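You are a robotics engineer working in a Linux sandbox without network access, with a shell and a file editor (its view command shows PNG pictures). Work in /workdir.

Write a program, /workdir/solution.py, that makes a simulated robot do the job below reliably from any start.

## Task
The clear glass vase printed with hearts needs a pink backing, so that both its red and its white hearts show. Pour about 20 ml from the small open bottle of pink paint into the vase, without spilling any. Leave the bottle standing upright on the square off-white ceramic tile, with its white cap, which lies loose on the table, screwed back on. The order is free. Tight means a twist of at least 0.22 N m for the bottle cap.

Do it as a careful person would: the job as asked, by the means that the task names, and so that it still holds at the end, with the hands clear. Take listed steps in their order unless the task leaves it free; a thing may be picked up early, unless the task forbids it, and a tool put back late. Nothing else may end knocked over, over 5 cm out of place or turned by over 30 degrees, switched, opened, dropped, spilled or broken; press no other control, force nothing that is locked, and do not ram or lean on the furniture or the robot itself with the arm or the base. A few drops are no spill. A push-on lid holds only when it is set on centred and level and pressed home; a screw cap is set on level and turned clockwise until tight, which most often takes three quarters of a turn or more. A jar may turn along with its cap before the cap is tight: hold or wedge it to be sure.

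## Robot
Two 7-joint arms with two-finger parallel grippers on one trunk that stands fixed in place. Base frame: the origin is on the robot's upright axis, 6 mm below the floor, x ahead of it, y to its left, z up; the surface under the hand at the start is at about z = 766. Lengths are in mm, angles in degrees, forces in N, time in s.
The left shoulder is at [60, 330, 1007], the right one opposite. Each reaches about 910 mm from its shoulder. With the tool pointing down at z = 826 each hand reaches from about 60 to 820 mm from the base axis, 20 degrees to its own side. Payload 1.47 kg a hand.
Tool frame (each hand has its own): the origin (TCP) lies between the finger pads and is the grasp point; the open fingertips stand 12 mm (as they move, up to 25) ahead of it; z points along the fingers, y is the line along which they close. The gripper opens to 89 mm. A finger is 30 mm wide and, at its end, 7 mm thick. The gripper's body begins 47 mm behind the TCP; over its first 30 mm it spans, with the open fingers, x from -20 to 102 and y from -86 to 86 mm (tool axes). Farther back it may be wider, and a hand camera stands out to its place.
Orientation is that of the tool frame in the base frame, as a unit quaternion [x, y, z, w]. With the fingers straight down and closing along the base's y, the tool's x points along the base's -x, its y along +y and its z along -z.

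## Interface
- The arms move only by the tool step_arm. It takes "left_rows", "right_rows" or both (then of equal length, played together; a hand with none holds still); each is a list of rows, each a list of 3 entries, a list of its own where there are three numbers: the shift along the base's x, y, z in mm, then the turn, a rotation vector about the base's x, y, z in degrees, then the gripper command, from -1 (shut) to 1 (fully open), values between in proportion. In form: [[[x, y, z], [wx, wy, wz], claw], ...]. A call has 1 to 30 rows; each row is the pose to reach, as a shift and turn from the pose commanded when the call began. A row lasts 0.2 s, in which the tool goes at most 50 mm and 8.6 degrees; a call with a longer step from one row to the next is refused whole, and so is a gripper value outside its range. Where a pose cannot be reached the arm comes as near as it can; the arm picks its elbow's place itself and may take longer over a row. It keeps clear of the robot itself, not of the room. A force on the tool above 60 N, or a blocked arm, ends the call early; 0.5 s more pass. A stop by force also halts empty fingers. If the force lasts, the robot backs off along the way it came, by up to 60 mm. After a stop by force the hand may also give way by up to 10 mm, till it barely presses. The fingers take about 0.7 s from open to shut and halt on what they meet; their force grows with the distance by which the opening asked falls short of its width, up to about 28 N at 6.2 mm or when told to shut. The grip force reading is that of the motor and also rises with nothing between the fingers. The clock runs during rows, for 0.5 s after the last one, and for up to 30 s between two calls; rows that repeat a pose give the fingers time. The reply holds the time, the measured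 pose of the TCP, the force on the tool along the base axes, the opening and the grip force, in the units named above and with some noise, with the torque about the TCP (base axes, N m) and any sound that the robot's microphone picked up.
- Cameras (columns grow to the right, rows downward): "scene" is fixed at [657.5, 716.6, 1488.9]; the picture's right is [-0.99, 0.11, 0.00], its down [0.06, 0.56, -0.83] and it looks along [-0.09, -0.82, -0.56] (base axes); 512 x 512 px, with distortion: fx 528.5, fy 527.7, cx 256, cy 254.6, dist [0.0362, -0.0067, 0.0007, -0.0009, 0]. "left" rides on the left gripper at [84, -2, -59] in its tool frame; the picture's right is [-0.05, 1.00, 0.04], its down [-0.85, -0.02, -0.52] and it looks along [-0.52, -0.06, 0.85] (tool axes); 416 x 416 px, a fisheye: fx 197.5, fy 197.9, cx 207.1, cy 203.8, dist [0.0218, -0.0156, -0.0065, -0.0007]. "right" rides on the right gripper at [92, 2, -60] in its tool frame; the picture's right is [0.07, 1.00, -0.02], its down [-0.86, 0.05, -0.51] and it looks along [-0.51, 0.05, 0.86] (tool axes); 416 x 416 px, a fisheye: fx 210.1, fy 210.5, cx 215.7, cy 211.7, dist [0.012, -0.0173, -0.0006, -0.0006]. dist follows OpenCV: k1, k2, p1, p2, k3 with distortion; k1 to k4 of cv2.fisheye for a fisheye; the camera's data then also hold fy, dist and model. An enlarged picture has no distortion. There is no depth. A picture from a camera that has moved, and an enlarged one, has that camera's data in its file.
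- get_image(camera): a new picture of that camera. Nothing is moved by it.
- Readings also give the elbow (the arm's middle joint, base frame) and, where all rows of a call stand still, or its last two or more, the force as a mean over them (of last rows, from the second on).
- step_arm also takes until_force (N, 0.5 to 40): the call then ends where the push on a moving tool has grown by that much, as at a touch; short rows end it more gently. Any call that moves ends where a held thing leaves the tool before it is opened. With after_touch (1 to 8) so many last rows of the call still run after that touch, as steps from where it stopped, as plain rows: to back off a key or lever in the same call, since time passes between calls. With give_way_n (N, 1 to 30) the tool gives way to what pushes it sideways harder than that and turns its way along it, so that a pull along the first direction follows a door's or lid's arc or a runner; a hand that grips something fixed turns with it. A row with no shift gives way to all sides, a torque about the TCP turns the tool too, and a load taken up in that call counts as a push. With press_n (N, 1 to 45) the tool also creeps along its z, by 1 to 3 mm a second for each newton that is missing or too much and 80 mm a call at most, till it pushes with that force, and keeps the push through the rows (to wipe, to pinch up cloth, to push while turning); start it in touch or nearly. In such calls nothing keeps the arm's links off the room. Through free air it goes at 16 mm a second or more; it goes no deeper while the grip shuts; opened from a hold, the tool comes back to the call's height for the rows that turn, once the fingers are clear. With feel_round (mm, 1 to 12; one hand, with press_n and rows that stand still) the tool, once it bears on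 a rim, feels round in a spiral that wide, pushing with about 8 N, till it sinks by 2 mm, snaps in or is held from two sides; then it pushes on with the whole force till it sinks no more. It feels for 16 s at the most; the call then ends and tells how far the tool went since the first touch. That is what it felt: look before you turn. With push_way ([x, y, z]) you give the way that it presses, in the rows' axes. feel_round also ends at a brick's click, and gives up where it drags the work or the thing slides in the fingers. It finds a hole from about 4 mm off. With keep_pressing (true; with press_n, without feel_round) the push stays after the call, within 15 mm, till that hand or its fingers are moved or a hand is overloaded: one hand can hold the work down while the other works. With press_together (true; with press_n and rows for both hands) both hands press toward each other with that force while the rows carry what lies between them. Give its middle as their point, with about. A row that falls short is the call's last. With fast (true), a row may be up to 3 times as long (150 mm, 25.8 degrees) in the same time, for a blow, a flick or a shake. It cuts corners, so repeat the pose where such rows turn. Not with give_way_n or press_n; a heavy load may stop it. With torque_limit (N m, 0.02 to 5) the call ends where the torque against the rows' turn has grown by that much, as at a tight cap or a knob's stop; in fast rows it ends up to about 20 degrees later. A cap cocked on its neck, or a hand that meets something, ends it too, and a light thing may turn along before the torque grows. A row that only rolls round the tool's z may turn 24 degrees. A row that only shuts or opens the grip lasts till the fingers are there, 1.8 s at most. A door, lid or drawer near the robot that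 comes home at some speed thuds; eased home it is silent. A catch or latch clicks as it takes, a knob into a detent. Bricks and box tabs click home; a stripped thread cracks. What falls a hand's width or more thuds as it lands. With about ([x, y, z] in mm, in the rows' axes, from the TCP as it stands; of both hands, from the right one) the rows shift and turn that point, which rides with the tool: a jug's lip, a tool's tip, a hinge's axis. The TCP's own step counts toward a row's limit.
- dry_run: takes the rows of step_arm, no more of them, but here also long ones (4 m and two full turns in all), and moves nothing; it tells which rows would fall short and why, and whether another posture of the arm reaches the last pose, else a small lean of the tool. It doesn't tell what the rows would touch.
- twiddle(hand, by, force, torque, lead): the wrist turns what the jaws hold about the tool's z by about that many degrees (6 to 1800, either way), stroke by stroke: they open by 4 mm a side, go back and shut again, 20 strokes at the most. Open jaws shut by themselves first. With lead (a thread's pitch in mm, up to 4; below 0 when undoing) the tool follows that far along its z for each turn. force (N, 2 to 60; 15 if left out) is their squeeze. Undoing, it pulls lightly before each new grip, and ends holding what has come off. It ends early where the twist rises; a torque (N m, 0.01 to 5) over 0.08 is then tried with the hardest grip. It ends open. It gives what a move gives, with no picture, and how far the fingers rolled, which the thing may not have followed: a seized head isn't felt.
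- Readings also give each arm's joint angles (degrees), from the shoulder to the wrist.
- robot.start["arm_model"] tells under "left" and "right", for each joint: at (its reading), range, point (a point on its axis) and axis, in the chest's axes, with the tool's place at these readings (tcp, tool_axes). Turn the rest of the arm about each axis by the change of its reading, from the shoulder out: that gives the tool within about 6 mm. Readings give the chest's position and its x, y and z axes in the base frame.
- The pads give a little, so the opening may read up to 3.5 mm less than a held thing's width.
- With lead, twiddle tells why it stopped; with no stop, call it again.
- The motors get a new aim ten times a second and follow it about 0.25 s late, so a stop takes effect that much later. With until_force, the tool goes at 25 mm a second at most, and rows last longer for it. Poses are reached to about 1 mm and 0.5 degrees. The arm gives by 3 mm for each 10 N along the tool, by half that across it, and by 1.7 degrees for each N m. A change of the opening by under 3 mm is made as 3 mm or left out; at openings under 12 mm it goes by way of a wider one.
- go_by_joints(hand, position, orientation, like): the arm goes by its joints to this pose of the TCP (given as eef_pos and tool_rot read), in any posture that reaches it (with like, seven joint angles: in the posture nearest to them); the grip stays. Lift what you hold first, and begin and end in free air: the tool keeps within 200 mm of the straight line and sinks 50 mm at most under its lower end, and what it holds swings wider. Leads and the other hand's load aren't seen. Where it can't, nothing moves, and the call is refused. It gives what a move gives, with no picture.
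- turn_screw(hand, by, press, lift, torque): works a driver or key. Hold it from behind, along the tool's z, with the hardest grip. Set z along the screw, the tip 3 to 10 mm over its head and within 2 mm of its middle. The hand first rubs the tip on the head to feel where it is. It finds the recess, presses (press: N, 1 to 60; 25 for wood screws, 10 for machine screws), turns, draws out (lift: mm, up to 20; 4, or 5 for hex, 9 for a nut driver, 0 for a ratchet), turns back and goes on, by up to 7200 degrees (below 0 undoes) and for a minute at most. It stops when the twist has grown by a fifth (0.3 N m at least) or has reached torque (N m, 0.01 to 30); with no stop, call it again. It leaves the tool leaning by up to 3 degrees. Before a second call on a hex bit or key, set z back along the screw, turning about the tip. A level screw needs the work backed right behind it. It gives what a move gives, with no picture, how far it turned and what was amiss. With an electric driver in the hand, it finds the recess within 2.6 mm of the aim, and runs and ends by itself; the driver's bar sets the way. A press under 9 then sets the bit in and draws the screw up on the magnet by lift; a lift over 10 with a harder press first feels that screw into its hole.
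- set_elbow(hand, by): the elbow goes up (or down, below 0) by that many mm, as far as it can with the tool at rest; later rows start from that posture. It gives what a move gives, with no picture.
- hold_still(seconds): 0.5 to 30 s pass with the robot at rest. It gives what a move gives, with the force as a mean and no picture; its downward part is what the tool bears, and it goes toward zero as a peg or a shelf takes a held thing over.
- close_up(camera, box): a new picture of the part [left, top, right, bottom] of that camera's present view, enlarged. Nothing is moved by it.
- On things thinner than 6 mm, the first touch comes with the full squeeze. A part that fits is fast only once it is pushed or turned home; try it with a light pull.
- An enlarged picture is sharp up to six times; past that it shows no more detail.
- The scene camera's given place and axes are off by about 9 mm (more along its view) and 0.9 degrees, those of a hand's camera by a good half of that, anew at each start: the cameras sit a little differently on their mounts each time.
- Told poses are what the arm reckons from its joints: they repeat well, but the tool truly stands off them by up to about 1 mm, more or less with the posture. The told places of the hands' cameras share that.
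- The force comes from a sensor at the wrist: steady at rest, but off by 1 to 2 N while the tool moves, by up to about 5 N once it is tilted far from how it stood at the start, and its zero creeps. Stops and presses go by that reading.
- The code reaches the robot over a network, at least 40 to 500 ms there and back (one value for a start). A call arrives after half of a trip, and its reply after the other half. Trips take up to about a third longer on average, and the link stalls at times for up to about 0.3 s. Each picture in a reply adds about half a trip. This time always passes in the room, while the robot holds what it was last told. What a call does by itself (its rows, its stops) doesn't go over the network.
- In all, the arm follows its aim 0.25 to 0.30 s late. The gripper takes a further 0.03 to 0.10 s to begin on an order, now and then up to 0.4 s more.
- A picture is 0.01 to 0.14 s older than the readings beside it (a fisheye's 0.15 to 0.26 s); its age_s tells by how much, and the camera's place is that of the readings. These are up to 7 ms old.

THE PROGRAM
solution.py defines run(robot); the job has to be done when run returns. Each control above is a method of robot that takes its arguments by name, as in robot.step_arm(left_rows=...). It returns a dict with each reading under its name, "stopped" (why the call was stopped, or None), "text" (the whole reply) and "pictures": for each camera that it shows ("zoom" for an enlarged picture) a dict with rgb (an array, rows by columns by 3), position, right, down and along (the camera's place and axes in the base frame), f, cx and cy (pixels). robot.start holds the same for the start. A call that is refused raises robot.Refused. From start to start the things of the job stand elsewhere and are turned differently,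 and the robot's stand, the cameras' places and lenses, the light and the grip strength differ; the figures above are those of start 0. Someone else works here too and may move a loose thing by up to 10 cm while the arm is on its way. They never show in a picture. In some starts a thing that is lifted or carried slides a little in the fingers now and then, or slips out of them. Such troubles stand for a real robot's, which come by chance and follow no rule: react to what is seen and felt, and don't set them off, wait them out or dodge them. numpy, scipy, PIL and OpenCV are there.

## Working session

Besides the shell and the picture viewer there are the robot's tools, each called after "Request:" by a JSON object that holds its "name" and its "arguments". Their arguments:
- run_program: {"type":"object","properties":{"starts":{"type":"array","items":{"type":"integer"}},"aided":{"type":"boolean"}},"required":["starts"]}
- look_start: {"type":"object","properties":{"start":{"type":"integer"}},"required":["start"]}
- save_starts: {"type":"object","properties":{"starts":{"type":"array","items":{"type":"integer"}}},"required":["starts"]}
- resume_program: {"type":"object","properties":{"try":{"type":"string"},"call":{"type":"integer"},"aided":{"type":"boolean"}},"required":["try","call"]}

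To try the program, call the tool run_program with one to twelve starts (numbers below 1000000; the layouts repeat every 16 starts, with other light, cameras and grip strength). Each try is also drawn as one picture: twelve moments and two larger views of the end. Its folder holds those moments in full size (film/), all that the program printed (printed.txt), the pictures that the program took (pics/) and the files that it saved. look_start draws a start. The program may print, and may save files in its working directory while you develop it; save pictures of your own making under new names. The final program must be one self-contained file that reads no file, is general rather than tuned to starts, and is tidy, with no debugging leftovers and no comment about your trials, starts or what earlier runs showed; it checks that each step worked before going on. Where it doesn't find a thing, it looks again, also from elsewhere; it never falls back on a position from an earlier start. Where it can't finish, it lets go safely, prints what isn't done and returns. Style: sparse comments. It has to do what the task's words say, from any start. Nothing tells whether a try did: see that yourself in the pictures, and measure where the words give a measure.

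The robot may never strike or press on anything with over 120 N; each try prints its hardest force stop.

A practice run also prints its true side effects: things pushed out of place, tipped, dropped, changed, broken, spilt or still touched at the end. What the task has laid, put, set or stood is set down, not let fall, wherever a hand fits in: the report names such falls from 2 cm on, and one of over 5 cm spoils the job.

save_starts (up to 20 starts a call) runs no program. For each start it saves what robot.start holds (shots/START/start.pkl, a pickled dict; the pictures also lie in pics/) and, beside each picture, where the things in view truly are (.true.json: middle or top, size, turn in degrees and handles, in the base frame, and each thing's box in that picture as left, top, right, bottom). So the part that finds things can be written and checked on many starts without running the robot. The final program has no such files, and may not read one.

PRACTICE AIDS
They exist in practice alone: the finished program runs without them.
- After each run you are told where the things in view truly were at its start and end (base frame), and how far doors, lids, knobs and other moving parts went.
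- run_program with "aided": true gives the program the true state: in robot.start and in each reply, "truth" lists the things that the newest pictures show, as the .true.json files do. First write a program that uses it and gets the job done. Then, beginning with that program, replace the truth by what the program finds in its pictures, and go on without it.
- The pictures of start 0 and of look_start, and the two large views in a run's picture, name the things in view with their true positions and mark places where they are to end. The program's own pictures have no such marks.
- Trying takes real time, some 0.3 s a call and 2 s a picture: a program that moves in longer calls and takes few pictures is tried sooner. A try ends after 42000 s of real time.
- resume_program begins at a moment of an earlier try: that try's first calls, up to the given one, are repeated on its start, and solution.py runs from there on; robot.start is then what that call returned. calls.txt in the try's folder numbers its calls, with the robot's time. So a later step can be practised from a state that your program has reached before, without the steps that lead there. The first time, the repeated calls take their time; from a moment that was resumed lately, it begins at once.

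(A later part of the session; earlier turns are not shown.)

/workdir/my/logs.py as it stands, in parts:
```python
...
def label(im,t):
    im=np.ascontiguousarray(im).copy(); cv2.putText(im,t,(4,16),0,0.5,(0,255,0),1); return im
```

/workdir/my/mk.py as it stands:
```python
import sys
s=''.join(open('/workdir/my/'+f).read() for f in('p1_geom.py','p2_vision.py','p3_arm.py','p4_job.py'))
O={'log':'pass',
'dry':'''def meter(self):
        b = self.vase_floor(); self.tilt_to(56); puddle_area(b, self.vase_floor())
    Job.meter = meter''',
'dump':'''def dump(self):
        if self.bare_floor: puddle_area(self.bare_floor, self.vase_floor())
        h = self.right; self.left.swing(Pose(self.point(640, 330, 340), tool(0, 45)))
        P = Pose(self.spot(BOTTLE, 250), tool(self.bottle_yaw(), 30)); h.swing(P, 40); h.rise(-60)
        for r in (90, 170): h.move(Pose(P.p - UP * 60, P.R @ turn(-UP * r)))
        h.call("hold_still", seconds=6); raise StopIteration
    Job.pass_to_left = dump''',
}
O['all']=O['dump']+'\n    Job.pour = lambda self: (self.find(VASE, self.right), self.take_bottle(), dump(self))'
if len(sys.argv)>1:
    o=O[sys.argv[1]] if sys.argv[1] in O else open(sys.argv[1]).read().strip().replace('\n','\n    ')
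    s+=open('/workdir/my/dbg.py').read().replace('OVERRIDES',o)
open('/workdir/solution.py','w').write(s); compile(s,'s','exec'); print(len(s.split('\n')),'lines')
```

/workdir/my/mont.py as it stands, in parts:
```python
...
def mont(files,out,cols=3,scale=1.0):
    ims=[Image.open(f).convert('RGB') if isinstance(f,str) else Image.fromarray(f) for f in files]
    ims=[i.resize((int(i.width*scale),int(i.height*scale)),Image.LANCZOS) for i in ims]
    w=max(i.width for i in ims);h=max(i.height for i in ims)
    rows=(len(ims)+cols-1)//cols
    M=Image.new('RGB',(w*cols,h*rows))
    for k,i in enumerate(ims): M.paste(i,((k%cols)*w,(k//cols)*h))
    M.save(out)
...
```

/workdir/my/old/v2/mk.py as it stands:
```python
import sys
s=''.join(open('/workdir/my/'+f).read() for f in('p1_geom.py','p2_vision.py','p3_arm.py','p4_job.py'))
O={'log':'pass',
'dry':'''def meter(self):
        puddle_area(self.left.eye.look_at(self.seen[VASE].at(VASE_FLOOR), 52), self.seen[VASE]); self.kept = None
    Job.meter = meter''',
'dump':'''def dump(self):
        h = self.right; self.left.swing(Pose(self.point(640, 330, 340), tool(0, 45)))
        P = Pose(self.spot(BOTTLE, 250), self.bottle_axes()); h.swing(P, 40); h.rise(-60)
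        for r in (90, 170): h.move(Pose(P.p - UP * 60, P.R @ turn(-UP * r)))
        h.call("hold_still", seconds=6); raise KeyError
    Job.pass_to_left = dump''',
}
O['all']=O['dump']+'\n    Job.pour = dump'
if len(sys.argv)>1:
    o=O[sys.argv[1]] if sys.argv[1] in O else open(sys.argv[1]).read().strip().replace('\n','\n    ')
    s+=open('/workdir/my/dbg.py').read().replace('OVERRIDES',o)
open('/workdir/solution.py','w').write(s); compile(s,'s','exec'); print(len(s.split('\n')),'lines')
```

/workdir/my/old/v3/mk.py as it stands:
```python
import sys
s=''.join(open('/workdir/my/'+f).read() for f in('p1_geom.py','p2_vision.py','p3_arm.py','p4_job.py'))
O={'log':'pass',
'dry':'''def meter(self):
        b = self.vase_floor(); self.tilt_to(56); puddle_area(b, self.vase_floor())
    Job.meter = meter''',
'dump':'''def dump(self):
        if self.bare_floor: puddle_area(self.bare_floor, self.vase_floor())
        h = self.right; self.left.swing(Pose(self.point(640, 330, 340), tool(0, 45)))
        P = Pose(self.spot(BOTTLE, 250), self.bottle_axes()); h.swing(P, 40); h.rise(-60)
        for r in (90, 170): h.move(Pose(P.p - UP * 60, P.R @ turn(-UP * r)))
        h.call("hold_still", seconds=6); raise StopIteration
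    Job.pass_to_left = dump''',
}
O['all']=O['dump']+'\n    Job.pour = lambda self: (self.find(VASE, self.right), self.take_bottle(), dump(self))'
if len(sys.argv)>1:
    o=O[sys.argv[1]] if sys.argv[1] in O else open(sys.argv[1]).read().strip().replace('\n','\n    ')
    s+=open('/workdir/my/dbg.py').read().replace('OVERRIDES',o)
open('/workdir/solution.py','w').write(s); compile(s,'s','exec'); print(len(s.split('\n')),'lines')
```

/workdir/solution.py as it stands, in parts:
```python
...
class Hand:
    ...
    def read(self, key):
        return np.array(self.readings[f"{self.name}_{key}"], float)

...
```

Request:
{"name": "resume_program", "arguments": {"try": "030_start209", "call": 59, "aided": true}}

```text
start 209: the program ran to its end; ended at 457 s after 239 calls; force stops 0; side effects: none; picture: runs/033_start209/film.png
truly, at the start (base frame, mm): paint bottle middle [720.0, -83.0, 797.0], turned 165.0 degrees; heart print vase middle [816.0, -154.0, 829.0], turned 35.0 degrees; ceramic tile middle [542.0, -43.0, 759.0], turned 108.0 degrees; bottle cap middle [443.0, -193.0, 768.0], turned -114.0 degrees; string art plaque middle [589.0, -412.0, 919.0], turned 171.0 degrees
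truly, at the end (base frame, mm): paint bottle middle [545.0, -38.0, 803.0], turned -136.0 degrees; heart print vase middle [731.0, -179.0, 829.0], turned 35.0 degrees; ceramic tile middle [542.0, -43.0, 759.0], turned 108.0 degrees; bottle cap middle [545.0, -38.0, 845.0], turned 161.0 degrees; teaspoon middle [637.0, 237.0, 763.0], turned 0.0 degrees; gem bowl middle [757.0, 138.0, 795.0], turned -136.0 degrees; white paper sheet middle [658.0, 377.0, 756.0], its own corners [[517.0, 483.0, 756.0], [519.0, 267.0, 756.0], [798.0, 270.0, 756.0], [796.0, 486.0, 756.0]], 100% lying open; string art plaque middle [589.0, -412.0, 919.0], turned 171.0 degrees; butterfly box flap middle [616.0, -369.0, 812.0], turned to -0.0 degrees (shut 0.0, open 95.0); paint brush middle [646.0, -337.0, 760.0], turned -11.0 degrees; LED tea light middle [885.0, 86.0, 773.0], turned -69.0 degrees; butterfly box lid middle [613.0, -443.0, 842.0], turned to -0.0 degrees (shut 0.0, open 115.0); paint dish middle [866.0, 263.0, 769.0], turned -141.0 degrees; LED tea light middle [878.0, 178.0, 773.0], turned -76.0 degrees
truly, parts that move: butterfly box flap turns from 0 (shut) to 95 (open) degrees: -0 at the start, -0 to -0 on the way, -0 at the end; butterfly box lid turns from 0 (shut) to 115 (open) degrees: -0 at the start, -0 to -0 on the way, -0 at the end; rose print box flap turns from 0 (shut) to 95 (open) degrees: 0 at the start, 0 to 0 on the way, 0 at the end; bead case lid turns from 0 (shut) to 130 (open) degrees: -0 at the start, -0 to -0 on the way, -0 at the end; rose print box lid turns from 0 (shut) to 115 (open) degrees: -0 at the start, -0 to -0 on the way, -0 at the end
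 58 156.2 REFUSED go_by_joints right [ 563.2 -163.3 1018.8]
122 246.6 puddle 12.2 kept 24.0 tilt 85.4 []
127 253.1 puddle 23.3 kept 20.0 tilt 88.0 [29.2]
132 259.6 puddle 32.4 kept 16.0 tilt 90.1 [29.2 30. ]
137 266.4 puddle 38.0 kept 12.0 tilt 93.8 [29.2 30.  30. ]
142 272.9 puddle 44.0 kept 9.6 tilt 96.5 [29.2 30.  30.  28.3]
195 357.4 FEEL [-1.4, 1.8, -7.2]
196 401.9 twiddle {'fingers rolled': 450.0} [573.6, -56.2, 1053.7]
Done.
real 1849 clock 455.9 calls 238
```

```bash
cd /workdir/my && python mk.py && mkdir -p old/v7 && cp p?_*.py ../solution.py old/v7/ && python - <<'E'
import ast,re,collections
s=open('/workdir/solution.py').read(); t=ast.parse(s)
words=collections.Counter(re.findall(r'[A-Za-z_]\w*',s)); names=set()
for n in ast.walk(t):
    if isinstance(n,(ast.FunctionDef,ast.ClassDef)): names.add(n.name)
    elif isinstance(n,ast.Name) and isinstance(n.ctx,ast.Store): names.add(n.id)
    elif isinstance(n,ast.Attribute) and isinstance(n.ctx,ast.Store): names.add(n.attr)
    elif isinstance(n,ast.alias): names.add(n.asname or n.name)
print('once:',[n for n in names if words[n]<2], max(map(len,s.split('\n'))), re.findall(r'open\(|pickle|truth',s))
E
md5sum ../solution.py; cat pud.py
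```

```text
1130 lines
once: ['__matmul__'] 119 []
253976e2e4c312e1a5235f0ee4b9e0a6  ../solution.py
from util import *
def rect(c,C,half=50,step=0.4):
    g=np.arange(-half,half,step); X,Y=np.meshgrid(g,g)
    u=project(c,np.stack([X+C[0],Y+C[1],X*0+C[2]],-1)).astype(np.float32)
    return cv2.remap(c['rgb'],u[...,0],u[...,1],cv2.INTER_LINEAR),np.hypot(X,Y)
def area(c,C,half=50,lim=42):
    im,r=rect(c,C,half); l=np.log(cv2.GaussianBlur(im.astype(np.float32),(0,0),1)+4)
    a=l[...,0]-l[...,1]; b=l[...,2]-l[...,1]
    m=((a>0.22)&(a<0.8)&(b>0.07)&(r<lim)).astype(np.uint8)
    m=cv2.morphologyEx(m,cv2.MORPH_OPEN,cv2.getStructuringElement(2,(7,7)))
    if not m.any(): return 0,im
    h=cv2.convexHull(cv2.findNonZero(m)); cv2.polylines(im,[h],True,(0,0,255),1)
    return cv2.contourArea(h)*.16/100,im
if __name__=='__main__':
    fs=sorted(glob.glob('../runs/009_start3/pics/*zoom.png'))
    g=[fs[2+4*i:6+4*i] for i in range(14)]; C=[805,-98,756+14]; out=[]
    for th,f in zip([74,78,80,82,84,86,88,90,92,92,92,50,50,50],g):
        a0,_=area(load(f[0]),C); a1,im=area(load(f[1]),C); print(th,round(a0,1),round(a1,1))
    print([round(area(load(f),C,70,60)[0],1) for f in fs[-5:-1]], area(load(fs[-1]),[615,-165,759],90,60)[0])
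    f=sorted(glob.glob('../runs/006_start3/pics/*zoom.png'))[-1]
    print(area(load(f),[605,-155,759],120,85)[0])
```

Request:
{"name": "run_program", "arguments": {"starts": [220,221,222,223,224,225,226,227,228,229,230,234]}}

```text
start 220: the program ran to its end; ended at 355 s after 207 calls; force stops 0; side effects: none; picture: runs/034_start220/film.png
truly, at the start (base frame, mm): paint bottle middle [537.0, 11.0, 797.0], turned -72.0 degrees; heart print vase middle [894.0, 32.0, 828.0], turned 10.0 degrees; ceramic tile middle [688.0, -26.0, 758.0], turned -126.0 degrees; bottle cap middle [472.0, -157.0, 767.0], turned -67.0 degrees; string art plaque middle [604.0, -384.0, 917.0], turned 167.0 degrees
truly, at the end (base frame, mm): paint bottle middle [690.0, -31.0, 803.0], turned -75.0 degrees; heart print vase middle [894.0, 32.0, 828.0], turned 10.0 degrees; ceramic tile middle [688.0, -26.0, 758.0], turned -126.0 degrees; bottle cap middle [690.0, -31.0, 844.0], turned -157.0 degrees; teaspoon middle [670.0, 251.0, 762.0], turned 0.0 degrees; gem bowl middle [766.0, 158.0, 794.0], turned -144.0 degrees; white paper sheet middle [690.0, 391.0, 755.0], its own corners [[548.0, 496.0, 755.0], [553.0, 280.0, 755.0], [832.0, 286.0, 755.0], [827.0, 502.0, 755.0]], 100% lying open; butterfly box flap middle [634.0, -344.0, 811.0], turned to -0.0 degrees (shut 0.0, open 95.0); LED tea light middle [933.0, 116.0, 773.0], turned -81.0 degrees; paint brush middle [684.0, -318.0, 759.0], turned -5.0 degrees; string art plaque middle [604.0, -384.0, 917.0], turned 167.0 degrees; LED tea light middle [908.0, 197.0, 773.0], turned -51.0 degrees; white paper strip middle [398.0, 515.0, 755.0], its own corners [[350.0, 658.0, 755.0], [322.0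, 385.0, 755.0], [447.0, 372.0, 755.0], [475.0, 646.0, 755.0]], 100% lying open; butterfly box lid middle [626.0, -418.0, 841.0], turned to -0.0 degrees (shut 0.0, open 115.0); sponge middle [681.0, 560.0, 771.0]; jar lid middle [1020.0, 170.0, 822.0], turned -62.0 degrees
truly, parts that move: butterfly box flap turns from 0 (shut) to 95 (open) degrees: -0 at the start, -0 to -0 on the way, -0 at the end; butterfly box lid turns from 0 (shut) to 115 (open) degrees: -0 at the start, -0 to -0 on the way, -0 at the end; bead case lid turns from 0 (shut) to 130 (open) degrees: -0 at the start, -0 to -0 on the way, -0 at the end
Done.

start 221: the program ran to its end; ended at 292 s after 193 calls; force stops 0; side effects: none; picture: runs/034_start221/film.png
truly, at the start (base frame, mm): paint bottle middle [655.0, -160.0, 809.0], turned -19.0 degrees; heart print vase middle [821.0, -106.0, 840.0], turned 48.0 degrees; ceramic tile middle [552.0, 87.0, 770.0], turned 167.0 degrees; string art plaque middle [605.0, -410.0, 924.0], turned 167.0 degrees; bottle cap middle [460.0, -161.0, 779.0], turned -57.0 degrees
truly, at the end (base frame, mm): paint bottle middle [552.0, 81.0, 815.0], turned 1.0 degrees; heart print vase middle [821.0, -106.0, 840.0], turned 48.0 degrees; ceramic tile middle [552.0, 87.0, 770.0], turned 167.0 degrees; bottle cap middle [552.0, 81.0, 857.0], turned -145.0 degrees; white paper strip middle [438.0, 518.0, 768.0], its own corners [[399.0, 664.0, 768.0], [353.0, 393.0, 768.0], [476.0, 371.0, 768.0], [522.0, 643.0, 768.0]], 100% lying open; white paper sheet middle [720.0, 374.0, 768.0], its own corners [[585.0, 488.0, 768.0], [575.0, 272.0, 768.0], [854.0, 259.0, 768.0], [864.0, 475.0, 768.0]], 100% lying open; sponge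 middle [679.0, 588.0, 784.0]; teaspoon middle [676.0, 219.0, 774.0], turned 5.0 degrees; gem bowl middle [803.0, 154.0, 807.0], turned -96.0 degrees; plywood gift tag middle [668.0, 705.0, 769.0], turned -96.0 degrees; LED tea light middle [882.0, 65.0, 785.0], turned -89.0 degrees; flat back gem middle [880.0, 577.0, 774.0], turned 120.0 degrees; flat back gem middle [892.0, 554.0, 774.0], turned -65.0 degrees; large wooden heart middle [924.0, 408.0, 770.0], turned -142.0 degrees; plywood gift tag middle [778.0, 704.0, 769.0], turned -90.0 degrees; paint dish middle [923.0, 272.0, 781.0], turned -89.0 degrees
truly, parts that move: butterfly box flap turns from 0 (shut) to 95 (open) degrees: -0 at the start, -0 to -0 on the way, -0 at the end; butterfly box lid turns from 0 (shut) to 115 (open) degrees: -0 at the start, -0 to -0 on the way, -0 at the end; rose print box flap turns from 0 (shut) to 95 (open) degrees: 0 at the start, 0 to 0 on the way, 0 at the end; bead case lid turns from 0 (shut) to 130 (open) degrees: -0 at the start, -0 to -0 on the way, -0 at the end
Done.

start 222: the program ran to its end; ended at 326 s after 210 calls; force stops 0; side effects: none; picture: runs/034_start222/film.png
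truly, at the start (base frame, mm): paint bottle middle [641.0, -275.0, 803.0], turned 102.0 degrees; heart print vase middle [861.0, -295.0, 834.0], turned 1.0 degrees; ceramic tile middle [562.0, -55.0, 764.0], turned -71.0 degrees; string art plaque middle [617.0, -430.0, 921.0], turned 168.0 degrees; easel strut middle [609.0, -469.0, 897.0], turned to 45.2 degrees (shut 0.0, open 45.0)
truly, at the end (base frame, mm): paint bottle middle [566.0, -58.0, 809.0], turned 136.0 degrees; heart print vase middle [861.0, -295.0, 834.0], turned 1.0 degrees; ceramic tile middle [563.0, -54.0, 764.0], turned -71.0 degrees; bottle cap middle [566.0, -58.0, 851.0], turned 162.0 degrees; teaspoon middle [654.0, 204.0, 768.0], turned -13.0 degrees; white paper sheet middle [719.0, 355.0, 762.0], its own corners [[583.0, 467.0, 762.0], [577.0, 251.0, 762.0], [855.0, 242.0, 762.0], [862.0, 458.0, 762.0]], 100% lying open; gem bowl middle [806.0, 137.0, 801.0], turned -95.0 degrees; white paper strip middle [435.0, 494.0, 762.0], its own corners [[394.0, 639.0, 762.0], [352.0, 368.0, 762.0], [476.0, 349.0, 762.0], [518.0, 620.0, 762.0]], 100% lying open; string art plaque middle [617.0, -430.0, 921.0], turned 168.0 degrees; butterfly box flap middle [646.0, -389.0, 817.0], turned to -0.0 degrees (shut 0.0, open 95.0); paint brush middle [681.0, -353.0, 765.0], turned -9.0 degrees; sponge middle [669.0, 534.0, 778.0]; paint dish middle [918.0, 249.0, 775.0], turned -102.0 degrees; butterfly box lid middle [640.0, -463.0, 847.0], turned to -0.0 degrees (shut 0.0, open 115.0)
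truly, parts that move: easel strut turns from 0 (shut) to 45 (open) degrees: 45.2 at the start, 45.2 to 45.2 on the way, 45.2 at the end; butterfly box flap turns from 0 (shut) to 95 (open) degrees: -0 at the start, -0 to -0 on the way, -0 at the end; butterfly box lid turns from 0 (shut) to 115 (open) degrees: -0 at the start, -0 to -0 on the way, -0 at the end; bead case lid turns from 0 (shut) to 130 (open) degrees: -0 at the start, -0 to -0 on the way, -0 at the end; rose print box flap turns from 0 (shut) to 95 (open) degrees: 0 at the start, 0 to 0 on the way, 0 at the end; rose print box lid turns from 0 (shut) to 115 (open) degrees: -0 at the start, -0 to -0 on the way, -0 at the end
Done.

start 223: the program ran to its end; ended at 379 s after 193 calls; force stops 0; side effects: none; picture: runs/034_start223/film.png
truly, at the start (base frame, mm): paint bottle middle [704.0, -290.0, 795.0], turned -28.0 degrees; heart print vase middle [865.0, -349.0, 826.0], turned 78.0 degrees; ceramic tile middle [750.0, -137.0, 756.0], turned 125.0 degrees; string art plaque middle [592.0, -445.0, 917.0], turned 159.0 degrees; easel strut middle [577.0, -484.0, 891.0], turned to 45.2 degrees (shut 0.0, open 45.0)
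truly, at the end (base frame, mm): paint bottle middle [751.0, -134.0, 801.0], turned -18.0 degrees; heart print vase middle [865.0, -349.0, 826.0], turned 78.0 degrees; ceramic tile middle [750.0, -137.0, 756.0], turned 125.0 degrees; bottle cap middle [751.0, -134.0, 842.0], turned 135.0 degrees; teaspoon middle [675.0, 208.0, 760.0], turned -10.0 degrees; gem bowl middle [820.0, 81.0, 792.0], turned -75.0 degrees; white paper sheet middle [712.0, 341.0, 753.0], its own corners [[578.0, 456.0, 753.0], [567.0, 241.0, 753.0], [846.0, 226.0, 753.0], [857.0, 442.0, 753.0]], 100% lying open; paint brush middle [652.0, -358.0, 757.0], turned -17.0 degrees; butterfly box flap middle [627.0, -409.0, 809.0], turned to -0.0 degrees (shut 0.0, open 95.0); string art plaque middle [592.0, -445.0, 917.0], turned 159.0 degrees; nozzle cap middle [956.0, -396.0, 863.0], turned -77.0 degrees; LED tea light middle [942.0, 62.0, 771.0], turned -96.0 degrees; paint dish middle [912.0, 239.0, 767.0], turned -153.0 degrees; rose print box flap middle [913.0, -442.0, 826.0], turned to 0.0 degrees (shut 0.0, open 95.0); glue bottle middle [956.0, -396.0, 805.0], turned -77.0 degrees; jar lid middle [1032.0, 74.0, 820.0], turned -134.0 degrees
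truly, parts that move: easel strut turns from 0 (shut) to 45 (open) degrees: 45.2 at the start, 45.2 to 45.2 on the way, 45.2 at the end; butterfly box flap turns from 0 (shut) to 95 (open) degrees: -0 at the start, -0 to -0 on the way, -0 at the end; bead case lid turns from 0 (shut) to 130 (open) degrees: -0 at the start, -0 to -0 on the way, -0 at the end; rose print box flap turns from 0 (shut) to 95 (open) degrees: 0 at the start, 0 to 0 on the way, 0 at the end; rose print box lid turns from 0 (shut) to 115 (open) degrees: -0 at the start, -0 to -0 on the way, -0 at the end; butterfly box lid turns from 0 (shut) to 115 (open) degrees: -0 at the start, -0 to -0 on the way, -0 at the end
Done.

start 224: the program ran to its end; ended at 325 s after 199 calls; force stops 0; side effects: none; picture: runs/034_start224/film.png
truly, at the start (base frame, mm): paint bottle middle [648.0, -239.0, 807.0], turned 173.0 degrees; heart print vase middle [894.0, -250.0, 839.0], turned 59.0 degrees; ceramic tile middle [570.0, 128.0, 769.0], turned 149.0 degrees
truly, at the end (base frame, mm): paint bottle middle [572.0, 127.0, 813.0], turned -152.0 degrees; heart print vase middle [894.0, -250.0, 839.0], turned 59.0 degrees; ceramic tile middle [570.0, 128.0, 769.0], turned 149.0 degrees; bottle cap middle [572.0, 127.0, 855.0], turned 130.0 degrees; white paper sheet middle [696.0, 402.0, 766.0], its own corners [[553.0, 506.0, 766.0], [559.0, 290.0, 766.0], [838.0, 297.0, 766.0], [832.0, 513.0, 766.0]], 100% lying open; sponge middle [635.0, 578.0, 782.0]; white paper strip middle [404.0, 524.0, 766.0], its own corners [[355.0, 667.0, 766.0], [328.0, 394.0, 766.0], [453.0, 382.0, 766.0], [479.0, 655.0, 766.0]], 100% lying open; teaspoon middle [646.0, 260.0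, 773.0], turned -11.0 degrees; gem bowl middle [789.0, 166.0, 805.0], turned -107.0 degrees; flat back gem middle [819.0, 566.0, 772.0], turned 136.0 degrees; flat back gem middle [838.0, 547.0, 772.0], turned -49.0 degrees; plywood gift tag middle [619.0, 729.0, 767.0], turned -92.0 degrees; flat back gem middle [827.0, 590.0, 772.0], turned 99.0 degrees; LED tea light middle [897.0, 98.0, 783.0], turned -60.0 degrees; gem tray middle [845.0, 573.0, 772.0], turned -92.0 degrees; flat back gem middle [846.0, 579.0, 772.0], turned 173.0 degrees
truly, parts that move: butterfly box flap turns from 0 (shut) to 95 (open) degrees: -0 at the start, -0 to -0 on the way, -0 at the end; butterfly box lid turns from 0 (shut) to 115 (open) degrees: -0 at the start, -0 to -0 on the way, -0 at the end; bead case lid turns from 0 (shut) to 130 (open) degrees: -0 at the start, -0 to -0 on the way, -0 at the end; rose print box flap turns from 0 (shut) to 95 (open) degrees: 0 at the start, 0 to 0 on the way, 0 at the end; rose print box lid turns from 0 (shut) to 115 (open) degrees: -0 at the start, -0 to -0 on the way, -0 at the end
Done.

start 225: the program ran to its end; ended at 331 s after 199 calls; force stops 0; side effects: none; picture: runs/034_start225/film.png
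truly, at the start (base frame, mm): paint bottle middle [720.0, -83.0, 797.0], turned 165.0 degrees; heart print vase middle [816.0, -154.0, 829.0], turned 35.0 degrees; ceramic tile middle [542.0, -43.0, 759.0], turned 108.0 degrees; bottle cap middle [443.0, -193.0, 768.0], turned -114.0 degrees; string art plaque middle [589.0, -412.0, 919.0], turned 171.0 degrees
truly, at the end (base frame, mm): paint bottle middle [547.0, -45.0, 803.0], turned -174.0 degrees; heart print vase middle [816.0, -154.0, 829.0], turned 35.0 degrees; ceramic tile middle [542.0, -43.0, 759.0], turned 108.0 degrees; bottle cap middle [547.0, -45.0, 845.0], turned 168.0 degrees; teaspoon middle [637.0, 237.0, 763.0], turned 0.0 degrees; white paper sheet middle [658.0, 377.0, 756.0], its own corners [[517.0, 483.0, 756.0], [519.0, 267.0, 756.0], [798.0, 270.0, 756.0], [796.0, 486.0, 756.0]], 100% lying open; gem bowl middle [757.0, 138.0, 795.0], turned -136.0 degrees; white paper strip middle [368.0, 504.0, 756.0], its own corners [[321.0, 648.0, 756.0], [290.0, 374.0, 756.0], [415.0, 360.0, 756.0], [445.0, 634.0, 756.0]], 100% lying open; sponge middle [600.0, 554.0, 772.0]; string art plaque middle [589.0, -412.0, 919.0], turned 171.0 degrees; butterfly box flap middle [616.0, -369.0, 812.0], turned to -0.0 degrees (shut 0.0, open 95.0); paint dish middle [866.0, 263.0, 769.0], turned -141.0 degrees; paint brush middle [646.0, -337.0, 760.0], turned -11.0 degrees; LED tea light middle [878.0, 178.0, 773.0], turned -76.0 degrees; LED tea light middle [885.0, 86.0, 773.0], turned -69.0 degrees; butterfly box lid middle [613.0, -443.0, 842.0], turned to -0.0 degrees (shut 0.0, open 115.0)
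truly, parts that move: butterfly box flap turns from 0 (shut) to 95 (open) degrees: -0 at the start, -0 to -0 on the way, -0 at the end; butterfly box lid turns from 0 (shut) to 115 (open) degrees: -0 at the start, -0 to -0 on the way, -0 at the end; rose print box flap turns from 0 (shut) to 95 (open) degrees: 0 at the start, 0 to 0 on the way, 0 at the end; bead case lid turns from 0 (shut) to 130 (open) degrees: -0 at the start, -0 to -0 on the way, -0 at the end; rose print box lid turns from 0 (shut) to 115 (open) degrees: -0 at the start, -0 to -0 on the way, -0 at the end
Done.

start 226: the program ran to its end; ended at 327 s after 200 calls; force stops 0; side effects: none; picture: runs/034_start226/film.png
truly, at the start (base frame, mm): paint bottle middle [522.0, -279.0, 811.0], turned -117.0 degrees; heart print vase middle [909.0, -197.0, 843.0], turned -108.0 degrees; ceramic tile middle [659.0, -108.0, 773.0], turned -27.0 degrees; string art plaque middle [599.0, -427.0, 932.0], turned 168.0 degrees; bottle cap middle [459.0, -197.0, 782.0], turned -148.0 degrees; butterfly box lid middle [621.0, -460.0, 855.0], turned to -0.0 degrees (shut 0.0, open 115.0); butterfly box flap middle [627.0, -386.0, 826.0], turned to -0.0 degrees (shut 0.0, open 95.0)
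truly, at the end (base frame, mm): paint bottle middle [660.0, -109.0, 817.0], turned -90.0 degrees; heart print vase middle [909.0, -197.0, 843.0], turned -108.0 degrees; ceramic tile middle [659.0, -108.0, 773.0], turned -27.0 degrees; bottle cap middle [660.0, -109.0, 859.0], turned 124.0 degrees; teaspoon middle [652.0, 218.0, 777.0], turned 2.0 degrees; gem bowl middle [771.0, 102.0, 809.0], turned -133.0 degrees; butterfly box flap middle [627.0, -386.0, 826.0], turned to -0.0 degrees (shut 0.0, open 95.0); string art plaque middle [599.0, -427.0, 932.0], turned 168.0 degrees; paint brush middle [653.0, -348.0, 774.0], turned -1.0 degrees; white paper sheet middle [698.0, 358.0, 770.0], its own corners [[561.0, 470.0, 770.0], [555.0, 254.0, 770.0], [834.0, 246.0, 770.0], [840.0, 462.0, 770.0]], 100% lying open; LED tea light middle [890.0, 66.0, 787.0], turned -116.0 degrees; butterfly box lid middle [621.0, -460.0, 855.0], turned to -0.0 degrees (shut 0.0, open 115.0); nozzle cap middle [962.0, -369.0, 879.0], turned -154.0 degrees; round bead case middle [769.0, -509.0, 912.0], turned -95.0 degrees; butterfly box middle [622.0, -458.0, 812.0], turned 175.0 degrees; white paper strip middle [413.0, 496.0, 770.0], its own corners [[372.0, 641.0, 770.0], [331.0, 369.0, 770.0], [454.0, 351.0, 770.0], [495.0, 623.0, 770.0]], 100% lying open
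truly, parts that move: butterfly box lid turns from 0 (shut) to 115 (open) degrees: -0 at the start, -0 to -0 on the way, -0 at the end; butterfly box flap turns from 0 (shut) to 95 (open) degrees: -0 at the start, -0 to -0 on the way, -0 at the end; rose print box flap turns from 0 (shut) to 95 (open) degrees: 0 at the start, 0 to 0 on the way, 0 at the end; bead case lid turns from 0 (shut) to 130 (open) degrees: -0 at the start, -0 to -0 on the way, -0 at the end; rose print box lid turns from 0 (shut) to 115 (open) degrees: -0 at the start, -0 to -0 on the way, -0 at the end
Done.

start 227: the program ran to its end; ended at 297 s after 193 calls; force stops 0; side effects: none; picture: runs/034_start227/film.png
truly, at the start (base frame, mm): paint bottle middle [625.0, -165.0, 797.0], turned 160.0 degrees; heart print vase middle [805.0, -98.0, 829.0], turned 82.0 degrees; ceramic tile middle [598.0, 48.0, 759.0], turned 115.0 degrees; string art plaque middle [629.0, -394.0, 916.0], turned 175.0 degrees; bottle cap middle [484.0, -169.0, 768.0], turned -88.0 degrees
truly, at the end (base frame, mm): paint bottle middle [597.0, 49.0, 803.0], turned -173.0 degrees; heart print vase middle [805.0, -98.0, 829.0], turned 82.0 degrees; ceramic tile middle [598.0, 48.0, 759.0], turned 115.0 degrees; bottle cap middle [597.0, 49.0, 845.0], turned -172.0 degrees; teaspoon middle [665.0, 262.0, 763.0], turned 1.0 degrees; white paper sheet middle [682.0, 401.0, 756.0], its own corners [[538.0, 503.0, 756.0], [547.0, 287.0, 756.0], [826.0, 299.0, 756.0], [816.0, 515.0, 756.0]], 100% lying open; gem bowl middle [753.0, 147.0, 795.0], turned -140.0 degrees; white paper strip middle [388.0, 519.0, 756.0], its own corners [[336.0, 661.0, 756.0], [315.0, 387.0,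 756.0], [439.0, 377.0, 756.0], [461.0, 651.0, 756.0]], 100% lying open; sponge middle [570.0, 603.0, 772.0]; LED tea light middle [902.0, 112.0, 773.0], turned -121.0 degrees; paint dish middle [896.0, 312.0, 769.0], turned -31.0 degrees; flat back gem middle [802.0, 567.0, 763.0], turned 137.0 degrees; flat back gem middle [821.0, 549.0, 763.0], turned -48.0 degrees; LED tea light middle [914.0, 190.0, 773.0], turned -134.0 degrees; flat back gem middle [809.0, 592.0, 763.0], turned 100.0 degrees; gem tray middle [828.0, 575.0, 763.0], turned -91.0 degrees
truly, parts that move: butterfly box flap turns from 0 (shut) to 95 (open) degrees: -0 at the start, -0 to -0 on the way, -0 at the end; butterfly box lid turns from 0 (shut) to 115 (open) degrees: -0 at the start, -0 to -0 on the way, -0 at the end; bead case lid turns from 0 (shut) to 130 (open) degrees: -0 at the start, -0 to -0 on the way, -0 at the end; rose print box flap turns from 0 (shut) to 95 (open) degrees: 0 at the start, 0 to 0 on the way, 0 at the end
Done.

start 228: the program ran to its end; ended at 339 s after 197 calls; force stops 0; side effects: none; picture: runs/034_start228/film.png
truly, at the start (base frame, mm): paint bottle middle [794.0, -160.0, 795.0], turned -93.0 degrees; heart print vase middle [903.0, -166.0, 826.0], turned 160.0 degrees; ceramic tile middle [549.0, 164.0, 757.0], turned 7.0 degrees
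truly, at the end (base frame, mm): paint bottle middle [550.0, 169.0, 801.0], turned -63.0 degrees; heart print vase middle [903.0, -166.0, 826.0], turned 160.0 degrees; ceramic tile middle [549.0, 164.0, 757.0], turned 7.0 degrees; bottle cap middle [550.0, 169.0, 843.0], turned -133.0 degrees; white paper sheet middle [665.0, 468.0, 754.0], its own corners [[516.0, 563.0, 754.0], [536.0, 348.0, 754.0], [814.0, 373.0, 754.0], [794.0, 588.0, 754.0]], 100% lying open; teaspoon middle [643.0, 326.0, 761.0], turned 1.0 degrees; sponge middle [593.0, 641.0, 770.0]; gem bowl middle [753.0, 217.0, 793.0], turned -58.0 degrees; white paper strip middle [366.0, 572.0, 754.0], its own corners [[307.0, 711.0, 754.0], [299.0, 436.0, 754.0], [424.0, 432.0, 754.0], [432.0, 707.0, 754.0]], 100% lying open; flat back gem middle [777.0, 640.0, 760.0], turned 140.0 degrees; flat back gem middle [797.0, 622.0, 760.0], turned -45.0 degrees; flat back gem middle [783.0, 665.0, 760.0], turned 103.0 degrees; gem tray middle [803.0, 649.0, 760.0], turned -88.0 degrees; flat back gem middle [804.0, 655.0, 760.0], turned 177.0 degrees; flat back gem middle [825.0, 632.0, 760.0], turned -8.0 degrees; plywood gift tag middle [567.0, 790.0, 755.0], turned -88.0 degrees
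truly, parts that move: butterfly box flap turns from 0 (shut) to 95 (open) degrees: -0 at the start, -0 to -0 on the way, -0 at the end; butterfly box lid turns from 0 (shut) to 115 (open) degrees: -0 at the start, -0 to -0 on the way, -0 at the end; bead case lid turns from 0 (shut) to 130 (open) degrees: -0 at the start, -0 to -0 on the way, -0 at the end; rose print box flap turns from 0 (shut) to 95 (open) degrees: 0 at the start, 0 to 0 on the way, 0 at the end; rose print box lid turns from 0 (shut) to 115 (open) degrees: -0 at the start, -0 to -0 on the way, -0 at the end
Done.

start 229: the program ran to its end; ended at 314 s after 202 calls; force stops 0; side effects: none; picture: runs/034_start229/film.png
truly, at the start (base frame, mm): paint bottle middle [611.0, -249.0, 801.0], turned 19.0 degrees; heart print vase middle [897.0, -347.0, 833.0], turned -12.0 degrees; ceramic tile middle [659.0, -114.0, 763.0], turned 3.0 degrees; string art plaque middle [605.0, -506.0, 923.0], turned 166.0 degrees; bottle cap middle [475.0, -257.0, 772.0], turned -74.0 degrees
truly, at the end (base frame, mm): paint bottle middle [661.0, -118.0, 807.0], turned 32.0 degrees; heart print vase middle [897.0, -347.0, 833.0], turned -12.0 degrees; ceramic tile middle [659.0, -114.0, 763.0], turned 3.0 degrees; bottle cap middle [661.0, -118.0, 849.0], turned -162.0 degrees; gem bowl middle [823.0, 33.0, 799.0], turned -142.0 degrees; teaspoon middle [703.0, 113.0, 767.0], turned 13.0 degrees; white paper sheet middle [734.0, 275.0, 760.0], its own corners [[602.0, 392.0, 760.0], [588.0, 176.0, 760.0], [866.0, 158.0, 760.0], [881.0, 373.0, 760.0]], 100% lying open; white paper strip middle [455.0, 424.0, 760.0], its own corners [[420.0, 571.0, 760.0], [368.0, 301.0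, 760.0], [491.0, 277.0, 760.0], [542.0, 547.0, 760.0]], 100% lying open; paint brush middle [673.0, -424.0, 764.0], turned -2.0 degrees; butterfly box flap middle [635.0, -466.0, 816.0], turned to -0.0 degrees (shut 0.0, open 95.0); string art plaque middle [605.0, -506.0, 923.0], turned 166.0 degrees; LED tea light middle [971.0, 18.0, 777.0], turned -110.0 degrees; sponge middle [691.0, 456.0, 776.0]
truly, parts that move: butterfly box flap turns from 0 (shut) to 95 (open) degrees: -0 at the start, -0 to -0 on the way, -0 at the end; bead case lid turns from 0 (shut) to 130 (open) degrees: -0 at the start, -0 to -0 on the way, -0 at the end; butterfly box lid turns from 0 (shut) to 115 (open) degrees: -0 at the start, -0 to -0 on the way, -0 at the end; rose print box flap turns from 0 (shut) to 95 (open) degrees: 0 at the start, 0 to 0 on the way, 0 at the end; rose print box lid turns from 0 (shut) to 115 (open) degrees: -0 at the start, -0 to -0 on the way, -0 at the end
Done.

start 230: the program ran to its end; ended at 369 s after 202 calls; force stops 0; side effects: none; picture: runs/034_start230/film.png
truly, at the start (base frame, mm): paint bottle middle [665.0, -43.0, 809.0], turned -142.0 degrees; heart print vase middle [812.0, 54.0, 840.0], turned -101.0 degrees; ceramic tile middle [536.0, -11.0, 770.0], turned 176.0 degrees
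truly, at the end (base frame, mm): paint bottle middle [536.0, -9.0, 815.0], turned -132.0 degrees; heart print vase middle [812.0, 54.0, 840.0], turned -101.0 degrees; ceramic tile middle [536.0, -11.0, 770.0], turned 176.0 degrees; bottle cap middle [536.0, -9.0, 857.0], turned 160.0 degrees; teaspoon middle [644.0, 288.0, 774.0], turned 0.0 degrees; white paper sheet middle [665.0, 423.0, 768.0], its own corners [[516.0, 517.0, 768.0], [537.0, 302.0, 768.0], [815.0, 329.0, 768.0], [794.0, 544.0, 768.0]], 100% lying open; gem bowl middle [798.0, 221.0, 807.0], turned -71.0 degrees; white paper strip middle [366.0, 525.0, 768.0], its own corners [[307.0, 664.0, 768.0], [300.0, 389.0, 768.0], [425.0, 386.0, 768.0], [432.0, 661.0, 768.0]], 100% lying open; string art plaque middle [655.0, -358.0, 930.0], turned 158.0 degrees; butterfly box flap middle [691.0, -323.0, 823.0], turned to -0.0 degrees (shut 0.0, open 95.0); sponge middle [611.0, 616.0, 784.0]; paint brush middle [715.0, -289.0, 771.0], turned -6.0 degrees; paint dish middle [898.0, 334.0, 781.0], turned -94.0 degrees; LED tea light middle [900.0, 157.0, 785.0], turned -86.0 degrees; LED tea light middle [920.0, 230.0, 785.0], turned -112.0 degrees; butterfly box lid middle [672.0, -395.0, 853.0], turned to -0.0 degrees (shut 0.0, open 115.0)
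truly, parts that move: butterfly box flap turns from 0 (shut) to 95 (open) degrees: -0 at the start, -0 to -0 on the way, -0 at the end; butterfly box lid turns from 0 (shut) to 115 (open) degrees: -0 at the start, -0 to -0 on the way, -0 at the end; bead case lid turns from 0 (shut) to 130 (open) degrees: -0 at the start, -0 to -0 on the way, -0 at the end
Done.

start 234: the program ran to its end; ended at 1222 s after 564 calls; force stops 0; side effects: paint pink tipped; picture: runs/034_start234/film.png
truly, at the start (base frame, mm): paint bottle middle [767.0, -179.0, 804.0], turned 29.0 degrees; heart print vase middle [658.0, -31.0, 835.0], turned -115.0 degrees; ceramic tile middle [506.0, -10.0, 765.0], turned 92.0 degrees; bottle cap middle [442.0, -180.0, 774.0], turned -78.0 degrees; string art plaque middle [594.0, -411.0, 924.0], turned 173.0 degrees
truly, at the end (base frame, mm): paint bottle middle [250.0, 284.0, 778.0], turned -146.0 degrees; heart print vase middle [658.0, -31.0, 835.0], turned -115.0 degrees; ceramic tile middle [506.0, -10.0, 765.0], turned 92.0 degrees; bottle cap middle [442.0, -180.0, 774.0], turned -78.0 degrees; white paper sheet middle [651.0, 385.0, 762.0], its own corners [[506.0, 487.0, 762.0], [516.0, 271.0, 762.0], [795.0, 283.0, 762.0], [785.0, 499.0, 762.0]], 100% lying open; teaspoon middle [634.0, 245.0, 769.0], turned 2.0 degrees; gem bowl middle [735.0, 159.0, 801.0], turned -76.0 degrees; string art plaque middle [594.0, -411.0, 924.0], turned 173.0 degrees; butterfly box flap middle [619.0, -367.0, 818.0], turned to -0.0 degrees (shut 0.0, open 95.0); paint dish middle [863.0, 295.0, 776.0], turned -79.0 degrees; paint brush middle [659.0, -328.0, 766.0], turned -2.0 degrees; large wooden heart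 middle [860.0, 413.0, 765.0], turned -33.0 degrees; butterfly box lid middle [619.0, -441.0, 848.0], turned to -0.0 degrees (shut 0.0, open 115.0); sponge middle [535.0, 590.0, 778.0]; LED tea light middle [888.0, 212.0, 780.0], turned -74.0 degrees; LED tea light middle [834.0, 71.0, 780.0], turned -112.0 degrees
truly, parts that move: butterfly box flap turns from 0 (shut) to 95 (open) degrees: -0 at the start, -0 to -0 on the way, -0 at the end; butterfly box lid turns from 0 (shut) to 115 (open) degrees: -0 at the start, -0 to -0 on the way, -0 at the end; bead case lid turns from 0 (shut) to 130 (open) degrees: -0 at the start, -0 to -0 on the way, -0 at the end; rose print box flap turns from 0 (shut) to 95 (open) degrees: 0 at the start, 0 to 0 on the way, 0 at the end; rose print box lid turns from 0 (shut) to 115 (open) degrees: -0 at the start, -0 to -0 on the way, -0 at the end
Trouble: the paint bottle is not seen in the right hand.
Trouble: the left arm stopped short: stopped in row 7 (right hand): the held thing left the tool; the commanded pose is now the measured one.
Trouble: the paint bottle slipped out of the right hand.
Trouble: the paint bottle is not found.
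Trouble: the paint bottle is not found.
Not done: the cap is not screwed on; the bottle does not stand on the tile.
```

View /workdir/runs/034_start234/film.png

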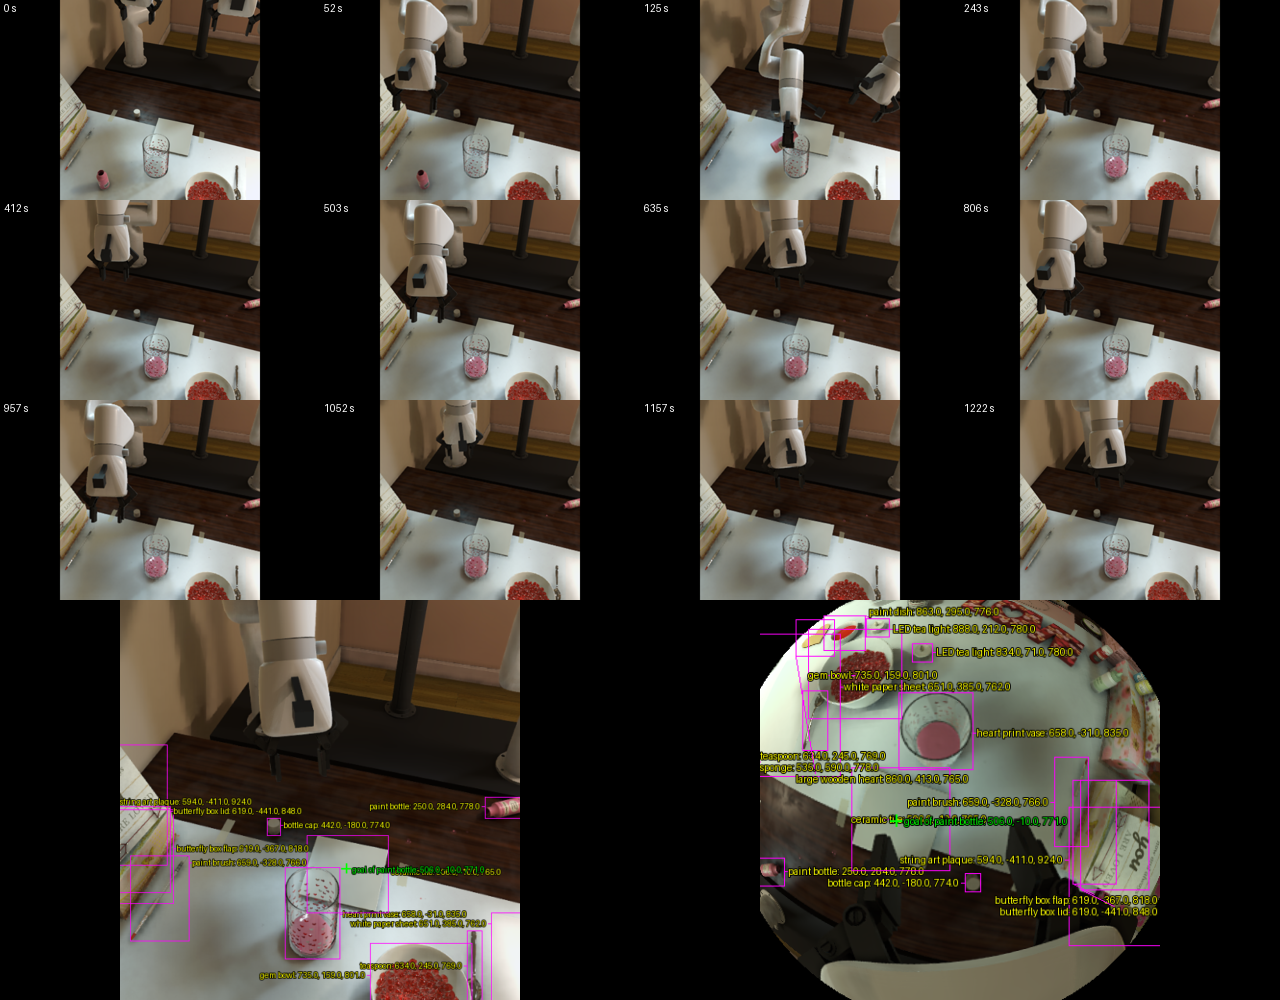

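```bash
cd /workdir; ls runs/034_start234/pics | grep png | sed 's/_zoom.png//' | tr '\n' ' ' | cut -c1-700; echo; awk 'NR>95 && NR<150 {printf "%s:%s:%s ", $1, $2, substr($4,1,4)}' runs/034_start234/calls.txt
```

```text
000_left.png 000_right.png 000_scene.png 001_scene.png 002_scene.png 003 004_scene.png 005 006_scene.png 007 008_scene.png 009 014_left.png 015 016 022_right.png 023 024 031 037 041 042 043 044 045 047 048 049_right.png 050 051 053 054 059 064 068 072 074 080 082 083 084 087 089 090 091 095 097 100 101 105 106 107 111 112 114 117 119 120 123 125 126 129 130 132 135 136 140 141 152 153 157 158 170 171 173 174 175 176 177 178 179 180 182 183 184 185 186 187_right.png 188 189 190 191 193 194 196 197 198 199 200 201 202 203 204 206 207 208 209_scene.png 210_scene.png 211 212 214 215 218 219 220 221 222 223 224 225 226 228 229 230 231 232 233 234 235 236 237 238 239 240 242 243 244 245 246 247 24

96:155.4:clos 97:156.2:clos 98:159.4:step 99:162.9:hold 100:163.3:clos 101:163.9:clos 102:164.8:clos 103:168.1:step 104:171.5:hold 105:171.9:clos 106:172.4:clos 107:173.4:clos 108:176.7:step 109:180.0:hold 110:180.5:clos 111:181.0:clos 112:182.6:step 113:185.9:hold 114:186.3:clos 115:186.9:clos 116:191.1:step 117:194.0:hold 118:198.1:step 119:202.0:go_b 120:203.4:hold 121:204.9:step 122:207.1:go_b 123:208.5:hold 124:208.8:clos 125:209.7:clos 126:213.4:step 127:216.5:step 128:216.8:clos 129:217.7:clos 130:221.5:step 131:223.4:step 132:225.6:step 133:227.5:step 134:230.1:step 135:231.3:step 136:236.3:go_b 137:237.7:hold 138:239.4:go_b 139:240.8:hold 140:241.1:clos 141:242.6:clos 142:243.2:clos 143:244.6:clos 144:247.9:clos 145:249.1:clos 146:249.8:clos 147:252.9:clos 148:254.2:clos 149:255.4:clos 
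```

```bash
cd /workdir/my && python - <<'E'
from vis import *
import json
d='/workdir/runs/034_start234/pics/'
ns='074 084 101 130 136 141 152 153 157 158'.split()
ims=[label(cv2.resize((255*(cv2.imread(d+n+'_zoom.png')[...,::-1]/255.)**.7).astype(np.uint8),(416,416)),n) for n in ns]
mont(ims,'a.png',5,0.7)
for n in ns: print(n,open(d+n+'_zoom.json').read()[:230])
E
```

```text
074 {"position": [752.9, -178.7, 1123.5], "right": [-0.1151, -0.9933, 0.012], "down": [-0.902, 0.0995, -0.4202], "along": [0.4162, -0.0593, -0.9074], "f": 592.1, "cx": 210.6, "cy": 5.7, "age_s": 0.218}
084 {"position": [644.5, -32.6, 1120.6], "right": [0.1318, -0.9912, 0.0144], "down": [-0.8981, -0.1255, -0.4214], "along": [0.4195, 0.0426, -0.9067], "f": 421.3, "cx": 211.5, "cy": 47.3, "age_s": 0.217}
101 {"position": [596.8, 22.5, 984.6], "right": [0.3926, 0.1064, 0.9136], "down": [-0.2919, -0.9275, 0.2335], "along": [0.8722, -0.3583, -0.3331], "f": 564.1, "cx": 202.2, "cy": -39.6, "age_s": 0.199}
130 {"position": [588.7, 16.3, 963.8], "right": [0.2936, 0.3877, 0.8738], "down": [-0.1816, -0.8748, 0.4491], "along": [0.9385, -0.2906, -0.1865], "f": 564.1, "cx": 202.2, "cy": -39.6, "age_s": 0.215}
136 {"position": [588.0, 15.4, 958.8], "right": [0.2695, 0.4419, 0.8557], "down": [-0.1664, -0.8537, 0.4934], "along": [0.9485, -0.2754, -0.1566], "f": 565.0, "cx": 203.8, "cy": -39.6, "age_s": 0.208}
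141 {"position": [587.2, 13.6, 957.9], "right": [0.2647, 0.463, 0.8459], "down": [-0.1498, -0.8468, 0.5104], "along": [0.9526, -0.2619, -0.1548], "f": 565.0, "cx": 203.8, "cy": -39.6, "age_s": 0.221}
152 {"position": [573.9, -59.7, 1127.4], "right": [0.3581, -0.9334, 0.0253], "down": [-0.8728, -0.3443, -0.3462], "along": [0.3319, 0.1018, -0.9378], "f": 575.7, "cx": 205.4, "cy": -42.9, "age_s": 0.211}
153 {"position": [573.9, -59.8, 1127.4], "right": [0.3581, -0.9334, 0.0253], "down": [-0.8728, -0.3443, -0.3462], "along": [0.3319, 0.1018, -0.9378], "f": 414.7, "cx": 205.9, "cy": 5.2, "age_s": 0.214}
157 {"position": [611.6, -92.9, 1103.8], "right": [0.2922, -0.9556, 0.0383], "down": [-0.9296, -0.2933, -0.2231], "along": [0.2244, 0.0296, -0.974], "f": 530.5, "cx": 199.0, "cy": -62.4, "age_s": 0.227}
158 {"position": [550.5, 1.3, 1148.0], "right": [0.4768, -0.8786, 0.0266], "down": [-0.841, -0.4649, -0.2766], "along": [0.2554, 0.1095, -0.9606], "f": 376.4, "cx": 199.9, "cy": -10.5, "age_s": 0.217}
```

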